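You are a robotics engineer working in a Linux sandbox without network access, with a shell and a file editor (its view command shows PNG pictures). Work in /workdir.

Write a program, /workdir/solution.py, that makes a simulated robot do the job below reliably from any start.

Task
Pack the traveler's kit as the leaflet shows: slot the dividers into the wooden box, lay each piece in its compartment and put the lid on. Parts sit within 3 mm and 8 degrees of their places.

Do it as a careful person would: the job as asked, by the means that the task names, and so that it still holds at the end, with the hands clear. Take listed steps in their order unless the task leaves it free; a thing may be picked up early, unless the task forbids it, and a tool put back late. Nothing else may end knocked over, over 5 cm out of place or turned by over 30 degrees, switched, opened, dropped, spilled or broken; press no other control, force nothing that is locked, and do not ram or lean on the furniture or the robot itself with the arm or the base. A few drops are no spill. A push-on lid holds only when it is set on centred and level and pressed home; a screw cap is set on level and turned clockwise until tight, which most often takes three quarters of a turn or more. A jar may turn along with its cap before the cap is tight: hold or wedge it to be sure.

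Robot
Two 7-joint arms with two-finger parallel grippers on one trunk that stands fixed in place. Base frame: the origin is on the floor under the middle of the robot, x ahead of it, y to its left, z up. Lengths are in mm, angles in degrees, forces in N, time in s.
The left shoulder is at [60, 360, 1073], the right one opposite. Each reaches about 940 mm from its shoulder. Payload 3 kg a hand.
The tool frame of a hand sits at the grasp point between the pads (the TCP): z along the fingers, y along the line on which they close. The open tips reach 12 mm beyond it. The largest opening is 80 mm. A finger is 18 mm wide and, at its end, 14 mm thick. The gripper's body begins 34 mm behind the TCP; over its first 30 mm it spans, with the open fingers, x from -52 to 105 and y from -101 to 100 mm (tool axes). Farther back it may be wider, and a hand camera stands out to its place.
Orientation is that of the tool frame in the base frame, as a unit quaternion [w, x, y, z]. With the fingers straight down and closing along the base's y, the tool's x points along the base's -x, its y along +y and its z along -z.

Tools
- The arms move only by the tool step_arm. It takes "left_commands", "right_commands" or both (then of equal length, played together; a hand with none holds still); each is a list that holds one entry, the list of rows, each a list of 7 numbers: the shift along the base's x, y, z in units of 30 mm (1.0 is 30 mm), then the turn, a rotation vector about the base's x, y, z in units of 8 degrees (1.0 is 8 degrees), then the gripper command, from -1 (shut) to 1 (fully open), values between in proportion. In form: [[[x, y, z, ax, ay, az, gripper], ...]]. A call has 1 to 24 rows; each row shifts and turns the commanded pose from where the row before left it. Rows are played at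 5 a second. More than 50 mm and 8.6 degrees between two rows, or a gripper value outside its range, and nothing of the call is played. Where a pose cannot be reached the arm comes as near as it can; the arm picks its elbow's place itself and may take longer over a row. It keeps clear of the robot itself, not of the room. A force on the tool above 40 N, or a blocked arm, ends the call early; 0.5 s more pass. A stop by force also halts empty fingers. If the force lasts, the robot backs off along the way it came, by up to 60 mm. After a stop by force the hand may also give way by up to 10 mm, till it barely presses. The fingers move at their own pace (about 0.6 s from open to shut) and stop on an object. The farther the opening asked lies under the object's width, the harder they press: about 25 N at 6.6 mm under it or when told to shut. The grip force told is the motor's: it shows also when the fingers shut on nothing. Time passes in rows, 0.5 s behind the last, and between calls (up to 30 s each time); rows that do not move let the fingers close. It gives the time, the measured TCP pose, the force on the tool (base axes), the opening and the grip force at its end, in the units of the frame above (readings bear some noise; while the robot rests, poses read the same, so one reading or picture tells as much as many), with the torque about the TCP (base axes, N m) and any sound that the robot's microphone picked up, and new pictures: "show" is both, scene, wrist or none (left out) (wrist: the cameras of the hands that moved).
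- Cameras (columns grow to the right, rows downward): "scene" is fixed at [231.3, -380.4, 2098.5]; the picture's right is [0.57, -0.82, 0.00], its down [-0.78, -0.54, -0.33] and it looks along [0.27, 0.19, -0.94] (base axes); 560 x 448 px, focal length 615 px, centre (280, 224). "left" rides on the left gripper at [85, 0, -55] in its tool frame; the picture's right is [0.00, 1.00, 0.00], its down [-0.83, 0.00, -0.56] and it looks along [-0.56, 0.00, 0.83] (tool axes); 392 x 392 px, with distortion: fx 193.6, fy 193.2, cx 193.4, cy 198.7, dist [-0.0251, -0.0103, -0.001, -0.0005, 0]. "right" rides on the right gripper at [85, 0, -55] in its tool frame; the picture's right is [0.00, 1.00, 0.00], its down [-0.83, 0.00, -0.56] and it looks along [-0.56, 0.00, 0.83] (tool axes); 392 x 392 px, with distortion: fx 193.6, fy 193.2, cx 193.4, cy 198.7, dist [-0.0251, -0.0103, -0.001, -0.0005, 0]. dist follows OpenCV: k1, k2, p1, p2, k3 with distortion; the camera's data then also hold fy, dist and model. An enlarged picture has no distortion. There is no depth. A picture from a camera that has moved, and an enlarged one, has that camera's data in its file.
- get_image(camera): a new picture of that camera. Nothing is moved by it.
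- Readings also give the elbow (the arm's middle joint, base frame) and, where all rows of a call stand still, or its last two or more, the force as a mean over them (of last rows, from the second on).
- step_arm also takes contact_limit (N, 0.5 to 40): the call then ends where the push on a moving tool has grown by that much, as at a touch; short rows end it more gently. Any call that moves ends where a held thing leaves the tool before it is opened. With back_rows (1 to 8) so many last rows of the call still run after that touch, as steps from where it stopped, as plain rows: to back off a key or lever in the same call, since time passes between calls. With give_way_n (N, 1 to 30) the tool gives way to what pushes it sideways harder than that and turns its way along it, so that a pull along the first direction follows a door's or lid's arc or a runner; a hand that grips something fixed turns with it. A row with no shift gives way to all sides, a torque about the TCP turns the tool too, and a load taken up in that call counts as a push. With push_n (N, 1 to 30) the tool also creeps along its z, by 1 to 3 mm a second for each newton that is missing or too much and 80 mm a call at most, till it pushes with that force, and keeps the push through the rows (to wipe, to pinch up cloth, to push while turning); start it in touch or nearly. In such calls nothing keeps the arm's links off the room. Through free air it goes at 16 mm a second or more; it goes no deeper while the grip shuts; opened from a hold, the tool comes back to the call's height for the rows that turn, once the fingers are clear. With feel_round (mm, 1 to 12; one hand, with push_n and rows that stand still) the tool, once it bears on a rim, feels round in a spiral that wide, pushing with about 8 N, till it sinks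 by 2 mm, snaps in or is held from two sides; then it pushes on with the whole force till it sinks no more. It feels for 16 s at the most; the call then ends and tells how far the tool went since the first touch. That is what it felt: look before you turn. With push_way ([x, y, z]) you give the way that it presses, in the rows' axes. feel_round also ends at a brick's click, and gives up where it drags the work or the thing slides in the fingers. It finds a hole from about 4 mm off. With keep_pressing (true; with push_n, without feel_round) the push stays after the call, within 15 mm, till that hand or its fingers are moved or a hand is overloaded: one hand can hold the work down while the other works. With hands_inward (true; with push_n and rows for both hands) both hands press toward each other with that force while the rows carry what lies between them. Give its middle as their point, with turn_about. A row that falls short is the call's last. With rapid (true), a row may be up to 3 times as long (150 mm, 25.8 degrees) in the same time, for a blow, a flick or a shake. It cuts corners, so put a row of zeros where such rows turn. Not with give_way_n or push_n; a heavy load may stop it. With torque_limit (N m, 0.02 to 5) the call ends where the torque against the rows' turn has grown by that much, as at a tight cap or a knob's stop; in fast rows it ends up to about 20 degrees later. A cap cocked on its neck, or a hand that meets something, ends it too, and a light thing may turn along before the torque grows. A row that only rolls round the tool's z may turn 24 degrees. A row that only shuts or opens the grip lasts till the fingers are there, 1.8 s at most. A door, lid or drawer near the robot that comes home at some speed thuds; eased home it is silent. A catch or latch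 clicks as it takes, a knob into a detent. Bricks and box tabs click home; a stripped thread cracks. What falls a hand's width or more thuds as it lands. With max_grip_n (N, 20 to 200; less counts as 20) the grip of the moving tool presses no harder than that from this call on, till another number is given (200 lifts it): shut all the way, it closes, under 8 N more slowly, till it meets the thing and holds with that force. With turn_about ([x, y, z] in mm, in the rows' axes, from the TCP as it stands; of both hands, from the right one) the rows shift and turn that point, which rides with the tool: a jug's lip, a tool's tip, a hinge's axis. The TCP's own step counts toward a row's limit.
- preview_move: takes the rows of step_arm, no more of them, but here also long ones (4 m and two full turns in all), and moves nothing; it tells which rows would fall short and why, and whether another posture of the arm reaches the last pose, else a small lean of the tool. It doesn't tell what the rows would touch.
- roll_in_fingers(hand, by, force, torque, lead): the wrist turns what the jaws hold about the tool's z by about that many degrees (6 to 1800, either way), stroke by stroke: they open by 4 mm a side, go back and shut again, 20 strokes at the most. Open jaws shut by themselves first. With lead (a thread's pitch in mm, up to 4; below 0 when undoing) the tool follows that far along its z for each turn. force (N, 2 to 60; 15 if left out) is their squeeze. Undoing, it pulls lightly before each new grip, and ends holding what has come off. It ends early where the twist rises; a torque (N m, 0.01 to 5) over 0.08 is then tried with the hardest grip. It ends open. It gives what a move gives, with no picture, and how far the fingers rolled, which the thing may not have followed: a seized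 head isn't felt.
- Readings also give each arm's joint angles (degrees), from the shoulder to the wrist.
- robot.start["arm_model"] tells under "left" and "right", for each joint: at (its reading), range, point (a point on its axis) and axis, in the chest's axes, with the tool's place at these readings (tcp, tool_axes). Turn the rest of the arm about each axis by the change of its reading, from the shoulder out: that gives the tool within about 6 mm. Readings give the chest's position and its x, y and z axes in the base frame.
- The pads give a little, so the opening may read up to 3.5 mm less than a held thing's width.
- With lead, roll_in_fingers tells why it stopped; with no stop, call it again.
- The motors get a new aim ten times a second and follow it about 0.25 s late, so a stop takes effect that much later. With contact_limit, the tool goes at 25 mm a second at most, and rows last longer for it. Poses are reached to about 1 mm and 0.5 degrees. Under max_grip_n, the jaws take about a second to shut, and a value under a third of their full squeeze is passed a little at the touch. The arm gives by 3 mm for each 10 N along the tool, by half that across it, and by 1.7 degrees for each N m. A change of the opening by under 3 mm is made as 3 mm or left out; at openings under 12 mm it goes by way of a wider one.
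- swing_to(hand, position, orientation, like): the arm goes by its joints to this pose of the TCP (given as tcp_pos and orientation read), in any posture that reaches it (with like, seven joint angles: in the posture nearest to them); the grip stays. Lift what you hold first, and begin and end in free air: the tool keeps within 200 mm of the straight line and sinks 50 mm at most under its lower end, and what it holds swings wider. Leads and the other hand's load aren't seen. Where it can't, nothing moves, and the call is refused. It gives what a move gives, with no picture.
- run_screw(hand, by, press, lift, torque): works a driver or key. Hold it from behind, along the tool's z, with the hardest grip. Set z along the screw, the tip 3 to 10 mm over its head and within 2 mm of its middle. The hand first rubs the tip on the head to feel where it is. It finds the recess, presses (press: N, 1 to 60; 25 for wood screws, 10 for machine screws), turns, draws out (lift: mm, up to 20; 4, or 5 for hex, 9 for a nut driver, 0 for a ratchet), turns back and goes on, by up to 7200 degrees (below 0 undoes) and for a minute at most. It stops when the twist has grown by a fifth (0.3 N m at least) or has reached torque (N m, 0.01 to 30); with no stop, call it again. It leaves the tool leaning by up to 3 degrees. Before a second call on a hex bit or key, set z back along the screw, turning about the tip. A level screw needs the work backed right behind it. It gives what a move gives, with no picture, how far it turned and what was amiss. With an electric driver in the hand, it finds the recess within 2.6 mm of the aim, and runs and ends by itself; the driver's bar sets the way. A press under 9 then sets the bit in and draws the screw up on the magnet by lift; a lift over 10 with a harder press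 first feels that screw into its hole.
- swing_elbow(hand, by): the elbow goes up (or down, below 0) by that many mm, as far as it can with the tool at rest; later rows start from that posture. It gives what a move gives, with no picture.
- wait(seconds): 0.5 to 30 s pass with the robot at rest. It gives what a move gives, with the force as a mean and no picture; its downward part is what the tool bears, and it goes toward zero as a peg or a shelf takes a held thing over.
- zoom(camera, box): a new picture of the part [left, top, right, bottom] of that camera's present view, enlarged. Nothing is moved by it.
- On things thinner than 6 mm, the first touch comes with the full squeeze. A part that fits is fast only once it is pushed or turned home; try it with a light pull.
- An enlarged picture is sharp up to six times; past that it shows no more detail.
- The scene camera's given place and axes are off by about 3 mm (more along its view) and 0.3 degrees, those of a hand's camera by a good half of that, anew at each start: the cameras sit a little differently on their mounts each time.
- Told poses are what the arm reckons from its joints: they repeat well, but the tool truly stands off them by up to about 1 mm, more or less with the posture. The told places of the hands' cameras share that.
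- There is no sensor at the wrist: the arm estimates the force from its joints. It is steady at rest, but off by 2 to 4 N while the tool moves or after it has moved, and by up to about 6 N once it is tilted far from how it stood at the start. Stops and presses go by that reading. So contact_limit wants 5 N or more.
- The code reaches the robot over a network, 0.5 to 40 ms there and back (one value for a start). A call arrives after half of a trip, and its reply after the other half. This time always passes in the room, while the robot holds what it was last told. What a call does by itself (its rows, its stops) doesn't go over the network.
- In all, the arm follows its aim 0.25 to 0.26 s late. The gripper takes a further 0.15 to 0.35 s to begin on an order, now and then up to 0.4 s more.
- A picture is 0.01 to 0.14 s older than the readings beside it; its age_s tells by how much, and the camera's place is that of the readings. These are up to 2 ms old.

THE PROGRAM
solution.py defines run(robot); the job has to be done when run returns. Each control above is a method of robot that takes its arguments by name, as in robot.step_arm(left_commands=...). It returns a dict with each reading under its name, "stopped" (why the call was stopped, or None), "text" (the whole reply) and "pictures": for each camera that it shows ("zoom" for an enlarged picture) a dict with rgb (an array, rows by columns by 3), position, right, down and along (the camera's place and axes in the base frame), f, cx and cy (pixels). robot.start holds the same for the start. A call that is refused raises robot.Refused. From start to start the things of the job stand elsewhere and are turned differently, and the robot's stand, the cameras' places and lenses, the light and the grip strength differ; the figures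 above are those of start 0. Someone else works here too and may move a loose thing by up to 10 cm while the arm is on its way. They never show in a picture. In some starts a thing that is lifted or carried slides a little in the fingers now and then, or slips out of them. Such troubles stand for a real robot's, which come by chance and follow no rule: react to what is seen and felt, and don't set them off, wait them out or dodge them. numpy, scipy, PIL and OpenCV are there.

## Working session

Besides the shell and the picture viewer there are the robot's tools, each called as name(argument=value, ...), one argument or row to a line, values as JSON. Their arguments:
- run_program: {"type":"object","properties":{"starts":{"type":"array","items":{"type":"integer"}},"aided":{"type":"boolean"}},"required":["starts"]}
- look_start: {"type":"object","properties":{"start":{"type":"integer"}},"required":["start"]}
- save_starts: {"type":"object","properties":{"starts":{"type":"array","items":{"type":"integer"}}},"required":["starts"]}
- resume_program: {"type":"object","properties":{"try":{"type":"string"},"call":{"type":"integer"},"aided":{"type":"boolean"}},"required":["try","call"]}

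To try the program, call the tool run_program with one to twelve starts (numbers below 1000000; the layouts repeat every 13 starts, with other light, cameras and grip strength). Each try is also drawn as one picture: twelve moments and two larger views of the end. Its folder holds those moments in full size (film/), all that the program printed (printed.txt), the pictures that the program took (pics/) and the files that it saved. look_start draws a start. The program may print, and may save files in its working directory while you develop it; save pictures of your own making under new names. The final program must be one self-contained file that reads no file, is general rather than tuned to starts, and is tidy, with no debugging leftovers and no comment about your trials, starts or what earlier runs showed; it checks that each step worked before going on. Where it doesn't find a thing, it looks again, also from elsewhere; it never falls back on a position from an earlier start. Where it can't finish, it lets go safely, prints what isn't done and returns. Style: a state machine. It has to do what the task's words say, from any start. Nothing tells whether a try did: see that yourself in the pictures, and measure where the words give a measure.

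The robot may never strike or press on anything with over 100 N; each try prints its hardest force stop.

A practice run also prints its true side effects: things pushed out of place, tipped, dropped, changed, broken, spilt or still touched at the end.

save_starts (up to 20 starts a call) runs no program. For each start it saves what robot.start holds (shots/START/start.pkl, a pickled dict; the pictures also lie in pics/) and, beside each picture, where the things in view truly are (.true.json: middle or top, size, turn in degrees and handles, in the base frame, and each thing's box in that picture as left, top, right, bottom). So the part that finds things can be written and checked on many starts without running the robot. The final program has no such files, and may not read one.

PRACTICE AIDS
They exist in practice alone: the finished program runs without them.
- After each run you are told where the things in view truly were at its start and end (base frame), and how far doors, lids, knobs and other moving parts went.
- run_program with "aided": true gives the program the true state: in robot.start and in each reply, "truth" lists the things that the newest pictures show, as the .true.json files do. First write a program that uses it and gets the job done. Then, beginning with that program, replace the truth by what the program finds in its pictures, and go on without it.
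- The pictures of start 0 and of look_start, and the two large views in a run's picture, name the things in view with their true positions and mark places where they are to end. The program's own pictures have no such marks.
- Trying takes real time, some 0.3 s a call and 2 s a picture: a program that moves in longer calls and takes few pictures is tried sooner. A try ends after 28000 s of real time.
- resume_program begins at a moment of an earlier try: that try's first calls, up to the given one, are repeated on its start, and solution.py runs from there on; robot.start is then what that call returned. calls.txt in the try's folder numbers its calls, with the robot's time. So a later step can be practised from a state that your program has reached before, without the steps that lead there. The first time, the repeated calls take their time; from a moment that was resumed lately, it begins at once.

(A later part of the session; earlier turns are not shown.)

```bash
cd /workdir && cat dev/p5.py
```

```text
# ---------------------------------------------------------------------------------- the job

PARK = {"left": (430, 430, 1050), "right": (480, -340, 1020)}
OUTLOOKS = [[(568, 37, 1085, 38), (673, -161, 1085, 18), (705, -382, 1085, -2)],
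            [(560, 110, 1050, 25), (690, -40, 1050, 0), (720, -230, 1050, 10), (690, -380, 1050, -25)]]
SEARCH_ORDER = ["lid", "divider rest", "pink tickets", "stamp box", "teal tape", "red tape", "tree tin",
                "manila tags", "key rest", "bee tin"]
OFFER = frame((600, 30, 1010), -150, 0, -90)  # how the left hand holds a fallen divider out to the right one
REST_SLOTS, REST_FLOOR, KEY_BED = (34, 0, -34), 4, 11
UNDER_RIM = 30.0
SEEN = 0.45
MOST_SETBACKS, MOST_ATTEMPTS = 25, 16


def sideways(name, off):
    """How far a divider's worse end lies beside its slot."""
    return abs(off[1, 3]) + abs(off[1, 0]) * KINDS[name].size[0] / 2


def seated(name, held):
    """A thing's pose in the tool frame once the pads have centred and squared it."""
    held = held.copy()
    if not KINDS[name].round and name != "lid":
        held = held @ frame(yaw=-wrap(np.degrees(np.arctan2(held[1, 0], held[1, 1])), 90))
    held[1, 3] = 0
    return held


class Packer:
    """The job as a state machine: each state is a method that returns the next one."""

    def __init__(self, robot):
        self.left, self.right = Arm(robot, "left"), Arm(robot, "right")
        self.arms = {"left": self.left, "right": self.right}
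        self.arm = self.left
        self.world = None
        self.todo, self.unchecked, self.passed = list(PLACES), [], set()
        self.arranged, self.box_goal, self.to_clear = False, None, []
        self.name = self.move = self.deliver = None  # the thing at hand, its move and the state that ends this
        self.held = self.first_sight = self.taken_at = None
        self.left_at = {}  # where each thing last left the fingers
        self.hitches = 0  # setbacks since the held thing was taken
        self.setbacks, self.attempts, self.corrections, self.doubts = Counter(), Counter(), Counter(), Counter()

    # ---- moving and looking

    def park(self):
        self.arm.travel(upright(*PARK[self.arm.hand], 0))

    def use(self, hand):
        if self.arm is not self.arms[hand]:
            self.park()
            self.arm = self.arms[hand]

    def vantage(self, point, height, beyond=45.0):
        """An upright pose within reach and clear of the wall from which the camera sees the point from above."""
        shoulder, yaw = SHOULDERS[self.arm.hand], bearing(self.arm.hand, point)
        far = np.linalg.norm(point[:2] - shoulder[:2])
        radius = min(far + beyond, 770)
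        x, y, _ = shoulder + radius * heading(yaw)
        y = max(y, self.world.wall + 130)
        return upright(x, y, TABLE + max(height, 1.4 * (far - radius + 85) - 55), yaw)

    def screens(self, name):
        """What may hide part of that thing: the box, the dividers and a piece that lies on it."""
        hiding = ["box", *DIVIDERS, *self.on_top(name)]
        return [(pose, KINDS[other].blocks) for other, pose in self.world.poses.items()
                if other != name and other in hiding]

    def masked(self, view):
        """The view, less what the hand holds."""
        if self.held is not None:
            view.screens.append((self.arm.pose @ self.held, KINDS[self.name].blocks))
        return view

    def require(self, name, quality, claim="where it was"):
        """Insists that a fit bears the claim out; each time it did not, a little less will do."""
        if quality < SEEN - 0.06 * min(self.doubts[name], 3):
            self.doubts[name] += 1
            raise Setback(f"the {name} is not {claim}")

    def packed(self):
        return [name for name in PLACES if name not in self.todo]

    def on_top(self, name):
        return [top for top in self.packed() if LIES_ON.get(top) == name]

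    def set_box(self, pose):
        self.world.poses["box"] = laid_on(TABLE, pose)
        self.world.poses.update({name: self.world.place(name) for name in self.packed()})

    def check_box(self, shift=6.0, turn=3.0, leniency=-0.1):
        """Measures the box anew; returns its pose as the camera sees it."""
        fittings = [name for name in self.packed() if name in DIVIDERS]
        view = self.masked(self.arm.look())
        pose, quality = fit([view], "box", self.world.poses["box"], shift, turn, 2, fittings=fittings)
        self.require("box", quality + leniency)
        self.set_box(pose)
        return pose

    def box_stands(self):
        """Whether the box still stands on the table, about where it did."""
        try:
            self.check_box()
        except Setback:
            return False
        return True

    def calibrate_on(self, name, pose):
        """Finds how the camera sits on its mount; returns the pictures and the thing's pose."""
        spot = self.vantage(pose[:3, 3], 150, beyond=0)
        views = []
        for turn in (-50, 40, 130):
            self.arm.travel(upright(*spot[:2, 3], TABLE + 150, bearing(self.arm.hand, spot[:3, 3]) + turn))
            views.append(self.arm.look(corners_of(name, pose), 0.05))
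        rough = [fit([view], name, pose, 14, 4, 6)[0] for view in views]
        pose = frame((*np.median([p[:2, 3] for p in rough], axis=0), pose[2, 3]), yaw_of(rough[1]))
        pose, mount, quality = calibrate(views, name, pose)
        if quality < 0.6:
            raise Setback(f"the {self.arm.hand} camera could not be checked on the {name}")
        self.arm.mount[:], self.arm.calibrated = mount, True
        return views, pose

    def find_borders(self, views):
        """Finds the table's wooden trim, in front and at the wall, and the foot of the leaflet."""
        self.right.cast[:] = table_cast(views)
        wood, white = colour_map(views, "wood", TABLE), colour_map(views, "white", TABLE)
        near = border(wood, grid(span(500, 640, 2), [-150]), span(168, 192, 1), span(-250, 250, 10))
        right = border(wood, grid([720], span(-700, -440, 2)), [yaw_of(near) + 90], span(-130, 130, 5))
        far = border(white, grid(span(880, 1020, 2), span(-260, -60, 20)), span(-12, 12, 1), span(-170, 170, 5))
        self.world = World({}, {"near": near, "right": right, "far": far})
        self.right.wall = self.world.wall

    def find_box(self, views, before):
        """The box's pose, the right way round; before is where it last stood, if that is known."""
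        fittings = [name for name in self.packed() if name in DIVIDERS]
        box, _ = search(views, KINDS["box"], self.world.inset > 0)
        box, quality = fit(views, "box", box, 14, 6, 4, fittings=fittings if before is None else ())
        if quality < SEEN:
            raise Setback("the box was not found")
        box = laid_on(TABLE, box)
        if before is not None:
            return same_way(box, before)
        close, box = self.calibrate_on("box", box)
        return box @ frame(yaw=180 * (end_sign(close, "box", box, [(box, WALLS)]) < 0))

    def find_dividers(self, views, rest, names):
        """Which of these dividers stand in which slot of their rest."""
        best = (0, {})
        for turned in (rest, rest @ frame(yaw=90)):
            fits = {(name, slot): fit(views, name, turned @ frame((0, slot, REST_FLOOR)), 7, 3)
                    for name in names for slot in REST_SLOTS}
            for slots in itertools.permutations(REST_SLOTS, len(names)):
                chosen = {name: fits[name, slot] for name, slot in zip(names, slots)}
                merit = sum(chosen[name][1] * (1 + rank / 100) for rank, name in enumerate(names))  # last ones first
                best = max(best, (merit, chosen), key=lambda entry: entry[0])
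        return {name: pose for name, (pose, quality) in best[1].items() if quality > SEEN - 0.05}

    def find_things(self, views, wanted, known):
        """Looks for each thing where it is known to have been, then all over the table."""
        poses, free = self.world.poses, np.uint8(self.world.inset > 0)
        paint(free, footprint("box", poses["box"], 8), 0)

        def confirm(name, guesses, least):
            fits = [(*fit(views, name, guess, 6, 6 if KINDS[name].turn else 0), match) for guess, match in guesses]
            fits = [(pose, quality + match) for pose, quality, match in fits if quality > least]
            if fits:
                poses[name] = max(fits, key=lambda found: found[1])[0]
                paint(free, footprint(name, poses[name], 10), 0)
            return bool(fits)

        names = [name for name in SEARCH_ORDER if name in wanted or "rest" in name]
        stayed = [name for name in names if name in known and confirm(name, [(laid_on(TABLE, known[name]), 0)], 0.55)]
        for name in [name for name in names if name not in stayed]:
            confirm(name, likely_spots(views, name, free.copy()), 0.2)
        dividers = [name for name in DIVIDERS if name in wanted]
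        if dividers and "divider rest" in poses:
            poses.update(self.find_dividers(views, poses["divider rest"], dividers))
        if "key" in wanted and "key rest" in poses:  # too thin to be seen from afar; a close look comes later
            set_aside = "key" in known and known["key"][2, 3] < TABLE + 3 and self.name != "key"
            poses["key"] = known["key"] if set_aside else shifted(poses["key rest"], KEY_BED * UP)

    def find_stray(self, name, last):
        """Looks closely from two sides round where a thing was last; it may have fallen on top of others."""
        last, views = laid_on(TABLE, last), []
        area = apply(last, at_height(disc(KINDS[name].size[0] + 170), 0))
        for side in (-45, 45):
            self.arm.travel(self.vantage(apply(last, (0, side, 0)), 190))
            views.append(self.masked(self.arm.look(area, 0)))
        others, screens = self.world.without(name), self.screens(name)
        tries = rummage(views, name, last, np.maximum(others.relief(0) - 2, TABLE), screens)
        tries = [(pose, (quality - accounted_for(views, name, pose, others.poses)) * wooden(views, name, pose, screens))
                 for pose, quality in tries]
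        pose, quality = best_of(tries, views, name, screens)
        if quality > SEEN:
            self.world.poses[name] = laid_on(TABLE, pose) if pose[2, 3] < TABLE + 3 and lean_of(pose) < 4 else pose

    def pinpoint(self, name, guess):
        """Looks closely at a thing, and wider if it lies well off the guess; returns its pose and fit."""
        screens = self.screens(name)
        view = self.arm.look(corners_of(name, guess), 0.25 if name in PIECES else 0.1)
        if lies_flat(guess):
            return fit([view], name, guess, 5, 3, screens=screens)
        if name in DIVIDERS and inside(self.world.poses["box"], guess):  # the walls hide its ends
            return fit([view], name, guess, (0, 6), 8, screens=screens)
        first = best_of([identify([view], name, guess, 7, screens)], [view], name, screens)
        if name not in PIECES or first[1] > 0.8:
            return first
        view = self.arm.look(corners_of(name, guess), 0.6)
        nearby = paint(np.zeros(SHAPE, np.uint8), apply(guess, at_height(oblong(36, 36), 0)), 1)
        found = same_way(search([view], KINDS[name], nearby > 0, guess[2, 3])[0], guess)
        tries = [identify([view], name, start, 12, screens) for start in (guess, found)]
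        second = best_of(tries, [view], name, screens)
        return first if first[1] > second[1] else second

    def inspect(self, name):
        """Goes to where a thing was last seen and finds how it lies."""
        self.arm.travel(self.vantage(self.world.poses[name][:3, 3], 140 if name in PIECES else 170))
        pose, quality = self.pinpoint(name, self.world.poses[name])
        self.require(name, quality)
        self.world.poses[name] = pose

    def sight_held(self, guess):
        """A view of the held thing, and its pose in the tool frame as seen there."""
        arm, name = self.arm, self.name
        view = arm.look(corners_of(name, arm.pose @ guess), 0.2)
        seen, quality = fit_held([view], name, arm.pose, guess)
        self.require(name, quality + 0.1, "seen in the fingers")
        return view, seen

    def follow_piece(self):
        """Takes note if the held piece has slid. Its depth is seen with a steady error, so only a change counts."""
        first_view, first = self.first_sight
        view, seen = self.sight_held(first)
        slip = seen @ inverse(first)
        if "tin" in self.name:  # it only fits into its compartment as it was taken
            if self.doubts["seal"] < 3 and seal_moved(first_view, view, self.held):
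                self.doubts["seal"] += 1
                raise Setback(f"the {self.name} has moved in the fingers")
        elif np.linalg.norm(slip[:3, 3]) > 1.5 or abs(rotation_vector(slip[:3, :3])[1]) > 3:
            self.held = seated(self.name, slip @ self.held)

    def follow_divider(self):
        """Takes note where the held divider's end is, right under the camera; returns how far it has sunk."""
        arm, (length, _, height), sunk = self.arm, KINDS[self.name].size, 0.0
        end = np.array([np.sign(self.held[0, 0]) * length / 2, 0, height])
        for window in (16, 7):
            view = arm.look(apply(arm.pose @ self.held, end + grid([-window, window], [0], [0])), 0.2)
            seen, quality = fit_held([view], self.name, arm.pose, self.held)
            if quality > SEEN - 0.1:
                along, _, sunk = apply(seen, end) - apply(self.held, end)
                self.held = shifted(self.held, (along, 0, 0))
        return sunk

    def line_up(self):
        """Brings the held divider over its slots. False if it hangs so low that it keeps pushing the box along."""
        for _ in range(2):
            self.check_box(9)
            place = self.place_of_held()
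            off = inverse(place) @ self.arm.pose @ self.held
            self.held = self.held @ frame((-off[0, 3], 0, 0))  # lengthwise the walls have centred it
            if sideways(self.name, off) < 2.5:
                return True
            self.arm.move(self.tool_for(place, UNDER_RIM))
        return False

    def sight_place(self, name):
        """A packed thing's place as the camera sees it; that of a piece is told by the walls right round it."""
        box = self.check_box()
        if name in PIECES:
            view = self.arm.look(apply(box @ frame((*PLACES[name][:2, 3], RIM)), at_height(oblong(96, 80), 0)), 0.05)
            closer, quality = fit([view], "box", box, 3, 0, fittings=DIVIDERS)
            box = closer if quality > SEEN else box
        return box @ PLACES[name]

    def tool_for(self, place, height=0.0, turn=0.0):
        """The tool's pose with the held thing so high over its place, and turned."""
        return place @ frame((0, 0, height), turn) @ inverse(self.held)

    def place_of_held(self):
        """The held thing's place, the way round that was planned."""
< truncated lines 284-414 >
... None
            if self.move:
                self.arranged = self.box_goal is None
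                return self.drag
        if name == "first short divider" and world.packing(twin := "second short divider"):
            world.poses[name], world.poses[twin] = world.poses[twin], world.poses[name]
            self.left_at[twin] = self.left_at.pop(name, world.poses[twin])
            return self.choose
        blocker = world.blocker(name)
        if not blocker:
            self.doubts["way"] += 1
            raise Setback(f"no way to the {name} was found")
        self.to_clear[:0] = [blocker, name] if self.box_goal is not None else [blocker]
        return self.choose

    def slide_box(self):
        """Pulls the box by a wall to where all its places can be reached."""
        self.use("right")
        arm = self.arm
        self.arm.travel(self.vantage(self.world.poses["box"][:3, 3], 170, 0))
        self.check_box()
        move = self.world.sliding(self.box_goal)
        if not move:
            raise Setback("no way to the box was found")
        arm.opening = move.opening
        self.arm.travel(aloft(move.take))
        self.check_box(8, leniency=0.25)
        if arm.touch(move.take, 8) > 2.5 or not 3 < arm.grip(0) < 8:
            raise Setback("the fingers did not get the box's wall")
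        arm.move(move.leave, 6, 1.5)
        arm.grip(move.opening)
        self.set_box(self.box_goal)
        self.box_goal = None
        self.arm.travel(self.vantage(self.world.poses["box"][:3, 3], 170, 0))
        self.check_box(15, 8)
        return self.choose

    def hover(self):
        """Goes over the thing at hand and sees once more that it is there; returns its pose and the tool's for it."""
        arm, name, move = self.arm, self.name, self.move
        pose = self.world.poses[name]
        arm.opening = max(move.opening, 40)
        self.arm.travel(aloft(shifted(move.take, 35 * UP)))
        view = arm.look(corners_of(name, pose), 0.25)
        shift, turn = (0, 5) if name in DIVIDERS else 5, 4 if KINDS[name].turn else 0
        seen, quality = fit([view], name, pose, shift, turn, screens=self.screens(name))
        self.require(name, quality + 0.1)
        if name in PIECES and end_sign([view], name, seen) < 0:
            raise Setback(f"the {name} lies the other way round")
        arm.opening = move.opening
        take = seen @ inverse(pose) @ move.take
        arm.move(shifted(take, 18 * UP), 20)
        return seen, take

    def grasp(self):
        """Shuts the fingers on the thing at hand; returns its pose in the tool frame."""
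        arm, name = self.arm, self.name
        seen, take = self.hover()
        if arm.touch(take, 10) > (4 if lies_flat(seen) else 2.5):
            raise Setback(f"the fingers met something on their way down to the {name}")
        if arm.grip(0) < 1:
            raise Setback(f"the fingers found no {name}")
        face = upper_face(seen) if lies_flat(seen) else frame()
        return seated(name, inverse(arm.pose) @ seen @ face) @ inverse(face)

    def fetch(self):
        """Grasps the thing at hand and lifts it."""
        arm, name, held = self.arm, self.name, self.grasp()
        if self.deliver == self.lay:
            self.first_sight = self.sight_held(held)
        self.held, self.taken_at, self.hitches = held, arm.pose, 0
        in_box = inside(self.world.poses["box"], self.world.poses.pop(name))
        arm.rise(15, 5)
        if self.deliver == self.level and in_box and not self.box_stands():
            arm.touch(self.taken_at, 10)
            self.let_go(16)
            raise Setback(f"the {name} is wedged in the box")
        return self.deliver

    def hand_over(self):
        """Turns the fallen divider upright with the left hand, and has the right one take it from above."""
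        left, right, name = self.left, self.right, self.name
        lay_at = self.taken_at @ self.held
        face, on_edge = lay_at @ upper_face(lay_at), left.width < 15
        if on_edge or lean_of(face) > 28:  # drawn off what it leans on, and tipped if need be, it falls flat
            away = unit(face[:3, 2] * (1, 1, 0))
            tip = -12 * on_edge * np.copysign(1, away @ self.taken_at[:3, 1])
            self.taken_at = shifted(self.taken_at, 14 * away + 3 * on_edge * UP) @ frame(roll=tip)
            return self.put_back
        left.travel(upright(*OFFER[:3, 3], -60), 25)
        left.swing(OFFER, left.joints)
        if (left.pose @ self.held)[2, 2] < 0:
            left.roll(-180)
        pinch, standing = self.move, left.pose @ self.held
        self.move = self.world.having(**{name: standing}).packing(name, giver=left.pose) or pinch
        if self.move is pinch:
            raise Setback(f"no way to take the {name} over was found")
        self.arm, self.world.poses[name] = right, standing
        try:
            right.travel(shifted(self.move.take, 120 * UP))
            held = self.grasp()
        except Setback:
            right.grip(30)
            right.rise(120)
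            self.move = pinch
            self.use("left")
            raise
        finally:
            del self.world.poses[name]
        left.grip(40, 3)
        self.held, self.taken_at = held, laid_on(lay_at[2, 3], lay_at) @ inverse(held)
        left.move(left.aim @ frame((0, 0, -120)), 25)
        right.move(shifted(right.aim, (0, -120, 0)), 25)
        left.travel(upright(*PARK["left"], 0))
        return self.level

    def drag(self):
        """Presses the fingertips on a piece and draws it along."""
        arm, name, move = self.arm, self.name, self.move
        pose = self.world.poses[name]
        arm.opening = move.opening
        self.arm.travel(shifted(move.take, 12 * UP))
        if not 1.5 < arm.touch(shifted(move.take, -12 * UP), 5, 3) < 16.5:
            raise Setback(f"the fingertips did not meet the {name}")
        arm.press(move.leave @ inverse(move.take) @ shifted(move.take, (arm.aim[2, 3] - move.take[2, 3]) * UP), 8)
        self.world.poses[name] = laid_on(pose[2, 3], arm.pose @ inverse(move.take) @ pose)
        arm.rise(12, 6)
        return self.choose

    def stage(self):
        """Sets the held piece down where it can be taken better."""
        arm, leave = self.arm, self.move.leave
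        self.arm.travel(shifted(leave, 15 * UP), 25)
        arm.touch(shifted(leave, 0.5 * UP), 6)
        self.let_go(self.move.opening)
        self.world.poses[self.name] = laid_on(TABLE, self.world.poses[self.name])
        return self.choose

    def level(self):
        """Stands the held divider on a wall of the box: that squares it in the fingers and tells how low it hangs."""
        self.attempts[self.name] += 1
        if self.attempts[self.name] > MOST_ATTEMPTS:
            return self.finish
        place, box = self.place_of_held(), self.world.poses["box"]
        spots = grid([0], [-70.5, 70.5], [RIM]) if self.name == "long divider" else grid([-115.5, 115.5], [0], [RIM])
        wall = min((shifted(place, spot - place[:3, 3]) for spot in apply(box, spots)),
                   key=lambda wall: strain("right", self.tool_for(wall)) + reach_to(wall) / 1000)
        self.arm.travel(self.tool_for(wall, 28), 25)
        hang = self.arm.touch(self.tool_for(wall, -12), 12) - 12
        if not -8 < hang < 10:
            raise Setback(f"the {self.name} did not meet the box's wall")
        self.held = self.held @ frame((0, 0, -hang))
        return self.slot

    def slot(self):
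        """Brings the held divider in askew, straightens it under the rim and lowers it into its slots."""
        arm, name = self.arm, self.name
        skew = (20 if name == "long divider" else 26) * np.sign(winding(arm.hand, self.move.leave))
        self.arm.travel(self.tool_for(self.place_of_held(), 62, skew) @ frame((-22, 0, 0)), 25)
        if self.follow_divider() > 1.5:
            return self.level
        self.check_box()
        place = self.place_of_held()
        arm.move(self.tool_for(place, 46, skew), 10, 4)
        if arm.touch(self.tool_for(place, UNDER_RIM, skew), 6) > 2:
            return self.level
        turns = skew * np.linspace(1, 0, 13) ** 1.5
        arm.follow([self.tool_for(place, UNDER_RIM, turn) for turn in turns])
        for aside in (0, 1.2, -1.2):
            if not self.line_up():
                break
            place = self.place_of_held() @ frame((0, aside, 0))
            arm.move(self.tool_for(place, 26))
            short = arm.touch(self.tool_for(place, -5), 9, 3) - 5
            if short > 3:
                arm.move(self.tool_for(place, UNDER_RIM), 5)
                if self.box_stands():
                    continue
                short = arm.touch(self.tool_for(place, -8), 20, 3) - 8  # it is stuck, and the box came up with it
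            self.let_go(16)
            self.world.poses[name] = place
            if short < 3:
                self.done_with(name)
            return self.choose
        arm.follow([self.tool_for(self.place_of_held(), UNDER_RIM, turn) for turn in turns[::-1]])
        return self.level

    def lay(self):
        """Lowers the held piece into its compartment as far as the fingers fit, and lets it go."""
        arm, name = self.arm, self.name
        self.arm.travel(aloft(self.tool_for(self.place_of_held())), 25)
        self.follow_piece()
        self.check_box()
        pose, place = arm.pose @ self.held, self.place_of_held()
        middle = apply(pose, (0, 0, KINDS[name].size[2] / 2))
        turn = wrap(yaw_of(place) - yaw_of(pose))
        release = frame(place[:3, 3], turn) @ frame(-middle) @ arm.pose
        release[:3, :3] = upright(0, 0, 0, twist_of(release))[:3, :3]
        release[2, 3] = place[2, 3] + KINDS[name].size[2] - HOLDS[name][0] + TIP + HOLDS[name][1]
        arm.move(shifted(release, (TABLE + RIM + TIP + 16 - release[2, 3]) * UP), 10)
        arm.touch(release, 6)
        self.let_go(KINDS[name].size[1] + 1.5 if name != "key" else 14)
        self.done_with(name)
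        arm.rise(25, 10)
        return self.choose

    def verify(self):
        """Measures how a packed thing lies, and has it set right if it is off."""
        name = self.name = self.unchecked[0]
        self.arm.travel(aloft(self.arm.aim))
        self.arm.opening = 80
        self.arm.travel(self.vantage(self.world.place(name)[:3, 3], 140 if name in PIECES else 170))
        place = self.sight_place(name)
        pose, quality = self.pinpoint(name, place)
        if quality < SEEN - 0.1:
            self.not_done(name)
            raise Setback(f"the {name} is not in its compartment")
        off = inverse(place) @ pose
        if name in DIVIDERS:
            error = sideways(name, off) / 4
        else:
            error = max(np.linalg.norm(off[:2, 3]) / 3, abs(yaw_of(off)) / 8 * ("tape" not in name))
        place, retake = self.world.place(name), name in DIVIDERS or name in LIES_ON
        self.world.poses[name], self.move = place @ off, None
        exacting = name in PIECES and self.corrections[name] < 3
        if error > ((0.7 if name in self.passed else 0.6) if exacting else 1):
            self.corrections[name] += 1
            if self.corrections[name] > MOST_ATTEMPTS / 2:
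                return self.finish
            stubborn = "tin" in name and self.corrections[name] > 1  # a tin may follow the fingers' turn only in part
            turn = yaw_of(off) * (1 if "tape" in name else -1 if stubborn else 0)
            goals = between(place @ frame(yaw=turn), place @ off, 3)[:2]  # all the way, or else half of it
            self.move = self.world.packing(name) if retake else self.world.dragging(name, goals)
        if self.move and retake:
            self.not_done(name)
        elif self.move:
            self.unchecked += self.on_top(name)
            return self.drag
        elif error > 1:
            raise Setback(f"the {name} can't be reached in its compartment")
        else:
            self.passed.add(self.unchecked.pop(0))
        return self.choose

    def fit_lid(self):
        """Lowers the lid onto the box till it is felt to be home."""
        arm = self.arm
        for _ in range(3):
            self.arm.travel(self.world.peephole(arm.hand, self.tool_for(self.place_of_held(), 35), self.held), 20)
            self.held = self.sight_held(self.held)[1]
            self.check_box()
            place = self.place_of_held()
            arm.move(self.tool_for(place, 16), 15)
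            arm.move(self.tool_for(place, 11), 15)
            if arm.touch(self.tool_for(place, -4), 9, 3) - 4 < 2:
                self.let_go(self.move.opening)
                self.world.poses["lid"] = place
                return self.verify_lid
            arm.move(self.tool_for(place, 20), 5)
        raise Setback("the lid did not go home")

    def verify_lid(self):
        """Sees whether the lid lies level on the box; if not, it is taken up again."""
        arm, place = self.arm, self.world.poses["lid"]
        arm.rise(30, 10)
        arm.opening = 80
        self.arm.travel(self.vantage(place[:3, 3], 190, 0))
        pose, quality = fit([arm.look(corners_of("lid", place), 0.1)], "lid", place, 6, 3, 7, 3)
        off = inverse(place) @ pose
        if quality < SEEN:
            raise Setback("the lid is not on the box")
        self.world.poses["lid"] = pose
        if off[2, 3] < 3 and lean_of(off) < 1.5:
            self.todo.remove("lid")
        return self.choose

    def put_back(self):
        self.set_down()
        return self.survey

    def recover(self):
        """Gets clear after a setback, and finds out whether the fingers still hold their thing."""
        arm, name = self.arm, self.name
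        self.setbacks[name] += 1
        excess = sum(self.setbacks.values()) - MOST_SETBACKS
        if excess > 0:
            return self.finish if excess < 3 else None
        if self.held is not None and arm.grip(0, 3) < 1:
            self.let_go(self.move.opening)
            if name in PIECES and np.linalg.norm((self.world.poses[name] - self.world.place(name))[:2, 3]) < 25:
                self.done_with(name)
                return self.choose
        if self.held is None:
            arm.grip(max(arm.width + 8, arm.opening) if arm.opening < 1 else arm.opening)
        arm.move(aloft(arm.aim), 10)
        if self.held is None:
            return self.survey
        self.hitches += 1
        return self.survey if name in DIVIDERS and arm is self.right else self.put_back

    def finish(self):
        """Frees the hand and takes it out of the way."""
        if self.held is not None:
            self.set_down()
        self.park()
        return None


def run(robot):
    packer = Packer(robot)
    state = packer.begin
    while state:
        try:
            state = state()
        except (Setback, robot.Refused) as setback:
            print(f"Setback: {setback}.")
            state = packer.recover
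    if packer.todo or packer.unchecked:
        print("Not done:", ", ".join(packer.unchecked + packer.todo))
```

```bash
cd /workdir && sed -n 278,420p dev/p5.py
```

```text
    def tool_for(self, place, height=0.0, turn=0.0):
        """The tool's pose with the held thing so high over its place, and turned."""
        return place @ frame((0, 0, height), turn) @ inverse(self.held)

    def place_of_held(self):
        """The held thing's place, the way round that was planned."""
        places = [self.world.place(self.name) @ frame(yaw=yaw) for yaw in own_turns(self.name)]
        return min(places, key=lambda place: abs(wrap(yaw_of(place) - yaw_of(self.move.leave @ self.held))))

    def let_go(self, opening):
        self.world.poses[self.name] = self.left_at[self.name] = self.arm.pose @ self.held
        self.held = None
        self.arm.grip(opening, 3)

    def set_down(self):
        """Returns the held thing to where it was taken."""
        arm = self.arm
        for aside in (0, 1.2, -1.2):
            spot = self.taken_at @ frame((0, aside, 0))
            self.arm.travel(shifted(spot, 20 * UP), 25)
            if arm.touch(spot, 8) < 4:
                break
        self.let_go(self.move.opening)

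    def done_with(self, name):
        """Counts a thing as packed but not yet checked; before the lid goes on, all pieces are checked again."""
        self.todo.remove(name)
        self.unchecked.insert(0, name)
        if self.todo == ["lid"]:
            self.unchecked += [other for other in PIECES[::-1] if other not in (name, "teal tape")]
        self.set_box(self.world.poses["box"])

    def not_done(self, name):
        self.unchecked = []
        self.passed.discard(name)
        self.todo = [other for other in PLACES if other in self.todo or other == name]

    # ---- states

    def begin(self):
        self.use("right")
        return self.survey

    def survey(self):
        """Finds the table's borders and all things that are not yet packed."""
        if self.held is None:
            self.use("right")
            self.arm.opening = 80
        name, known, views = self.name, self.world.poses if self.world else {}, []
        wanted = [other for other in self.todo if self.held is None or other != name]
        for outlooks in OUTLOOKS:
            for outlook in outlooks:
                self.arm.travel(upright(*outlook))
                views.append(self.masked(self.arm.zoom(78, 0, 230)))
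            if not known:
                self.find_borders(views)
            box = self.find_box(views, known.get("box"))
            if not known:  # more exactly, now that the camera's mount is known
                self.find_borders(views)
            self.world.poses = {}
            self.set_box(box)
            self.find_things(views, wanted, known)
            for other in [other for other in wanted if other in known and other in (name, *DIVIDERS)]:
                if other in DIVIDERS and other in self.left_at:
                    self.find_stray(other, self.left_at[other])
                elif other == "key" or other not in self.world.poses:
                    self.find_stray(other, known[other])
                elif other == name != "lid" and self.setbacks[name] > 2:  # it may not lie as things do at first
                    self.find_stray(name, self.world.poses[name])
            known = {**known, **self.world.poses}
            missing = [other for other in wanted if other not in self.world.poses]
            if not missing:
                break
        else:
            self.world.poses = known
            raise Setback(f"the {missing[0]} was not found")
        if "long divider" in wanted:
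            self.inspect("long divider")
        self.arranged = False
        if self.held is None:
            return self.choose
        within_reach = np.isfinite(strain(self.arm.hand, self.tool_for(self.place_of_held())))
        return self.deliver if within_reach and self.hitches < 3 else self.put_back

    def choose(self):
        """Picks the next step and the thing for it."""
        if self.unchecked:
            return self.verify
        if not self.todo:
            return self.finish
        if not self.arranged:
            self.arranged, self.box_goal, self.to_clear = True, None, []
            if not self.world.serves(self.todo, 2):
                plan = self.world.box_goal(self.todo) or self.world.box_goal(self.todo[:1])
                self.box_goal, self.to_clear = plan or (None, [])
        if self.box_goal is not None and not self.to_clear:
            return self.slide_box
        clearing = bool(self.to_clear)
        self.name = self.to_clear.pop(0) if clearing else self.todo[0]
        self.attempts[self.name] += 1
        if self.attempts[self.name] > MOST_ATTEMPTS:
            return self.finish
        if self.name != "lid":
            self.inspect(self.name)
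        return self.plan_clearing if clearing else self.plan_packing

    def plan_packing(self):
        """Finds a way to take the thing straight to its place."""
        name = self.name
        self.move = self.world.packing(name)
        if not self.move:
            return self.plan_clearing
        self.use(self.move.hand)
        if name == "lid" and not self.arm.calibrated:
            self.world.poses[name] = self.calibrate_on(name, self.world.poses[name])[1]
            return self.plan_packing
        if name in DIVIDERS:
            self.deliver = self.hand_over if lies_flat(self.world.poses[name]) else self.level
        else:
            self.deliver = self.fit_lid if name == "lid" else self.lay
        return self.fetch

    def plan_clearing(self):
        """Finds a way to get a piece to a better spot, or names another that has to go first."""
        name, world = self.name, self.world
        if name in PIECES and not inside(world.poses["box"], world.poses[name]):
            self.move = world.staging(name, self.box_goal)
            if self.move:
                self.deliver = self.stage
                return self.fetch
            ways = world.fetching(name)
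            if not ways and self.box_goal is None and self.doubts["room"] < 2 and world.without("box").fetching(name):
                self.doubts["room"] += 1
                self.box_goal, self.to_clear = world.box_goal(self.todo, name) or (None, [])
                if self.box_goal is not None:
                    return self.choose
            self.move = world.pulling(name) if not ways or self.doubts["way"] else None
            if self.move:
                self.arranged = self.box_goal is None
                return self.drag
        if name == "first short divider" and world.packing(twin := "second short divider"):
            world.poses[name], world.poses[twin] = world.poses[twin], world.poses[name]
            self.left_at[twin] = self.left_at.pop(name, world.poses[twin])
```

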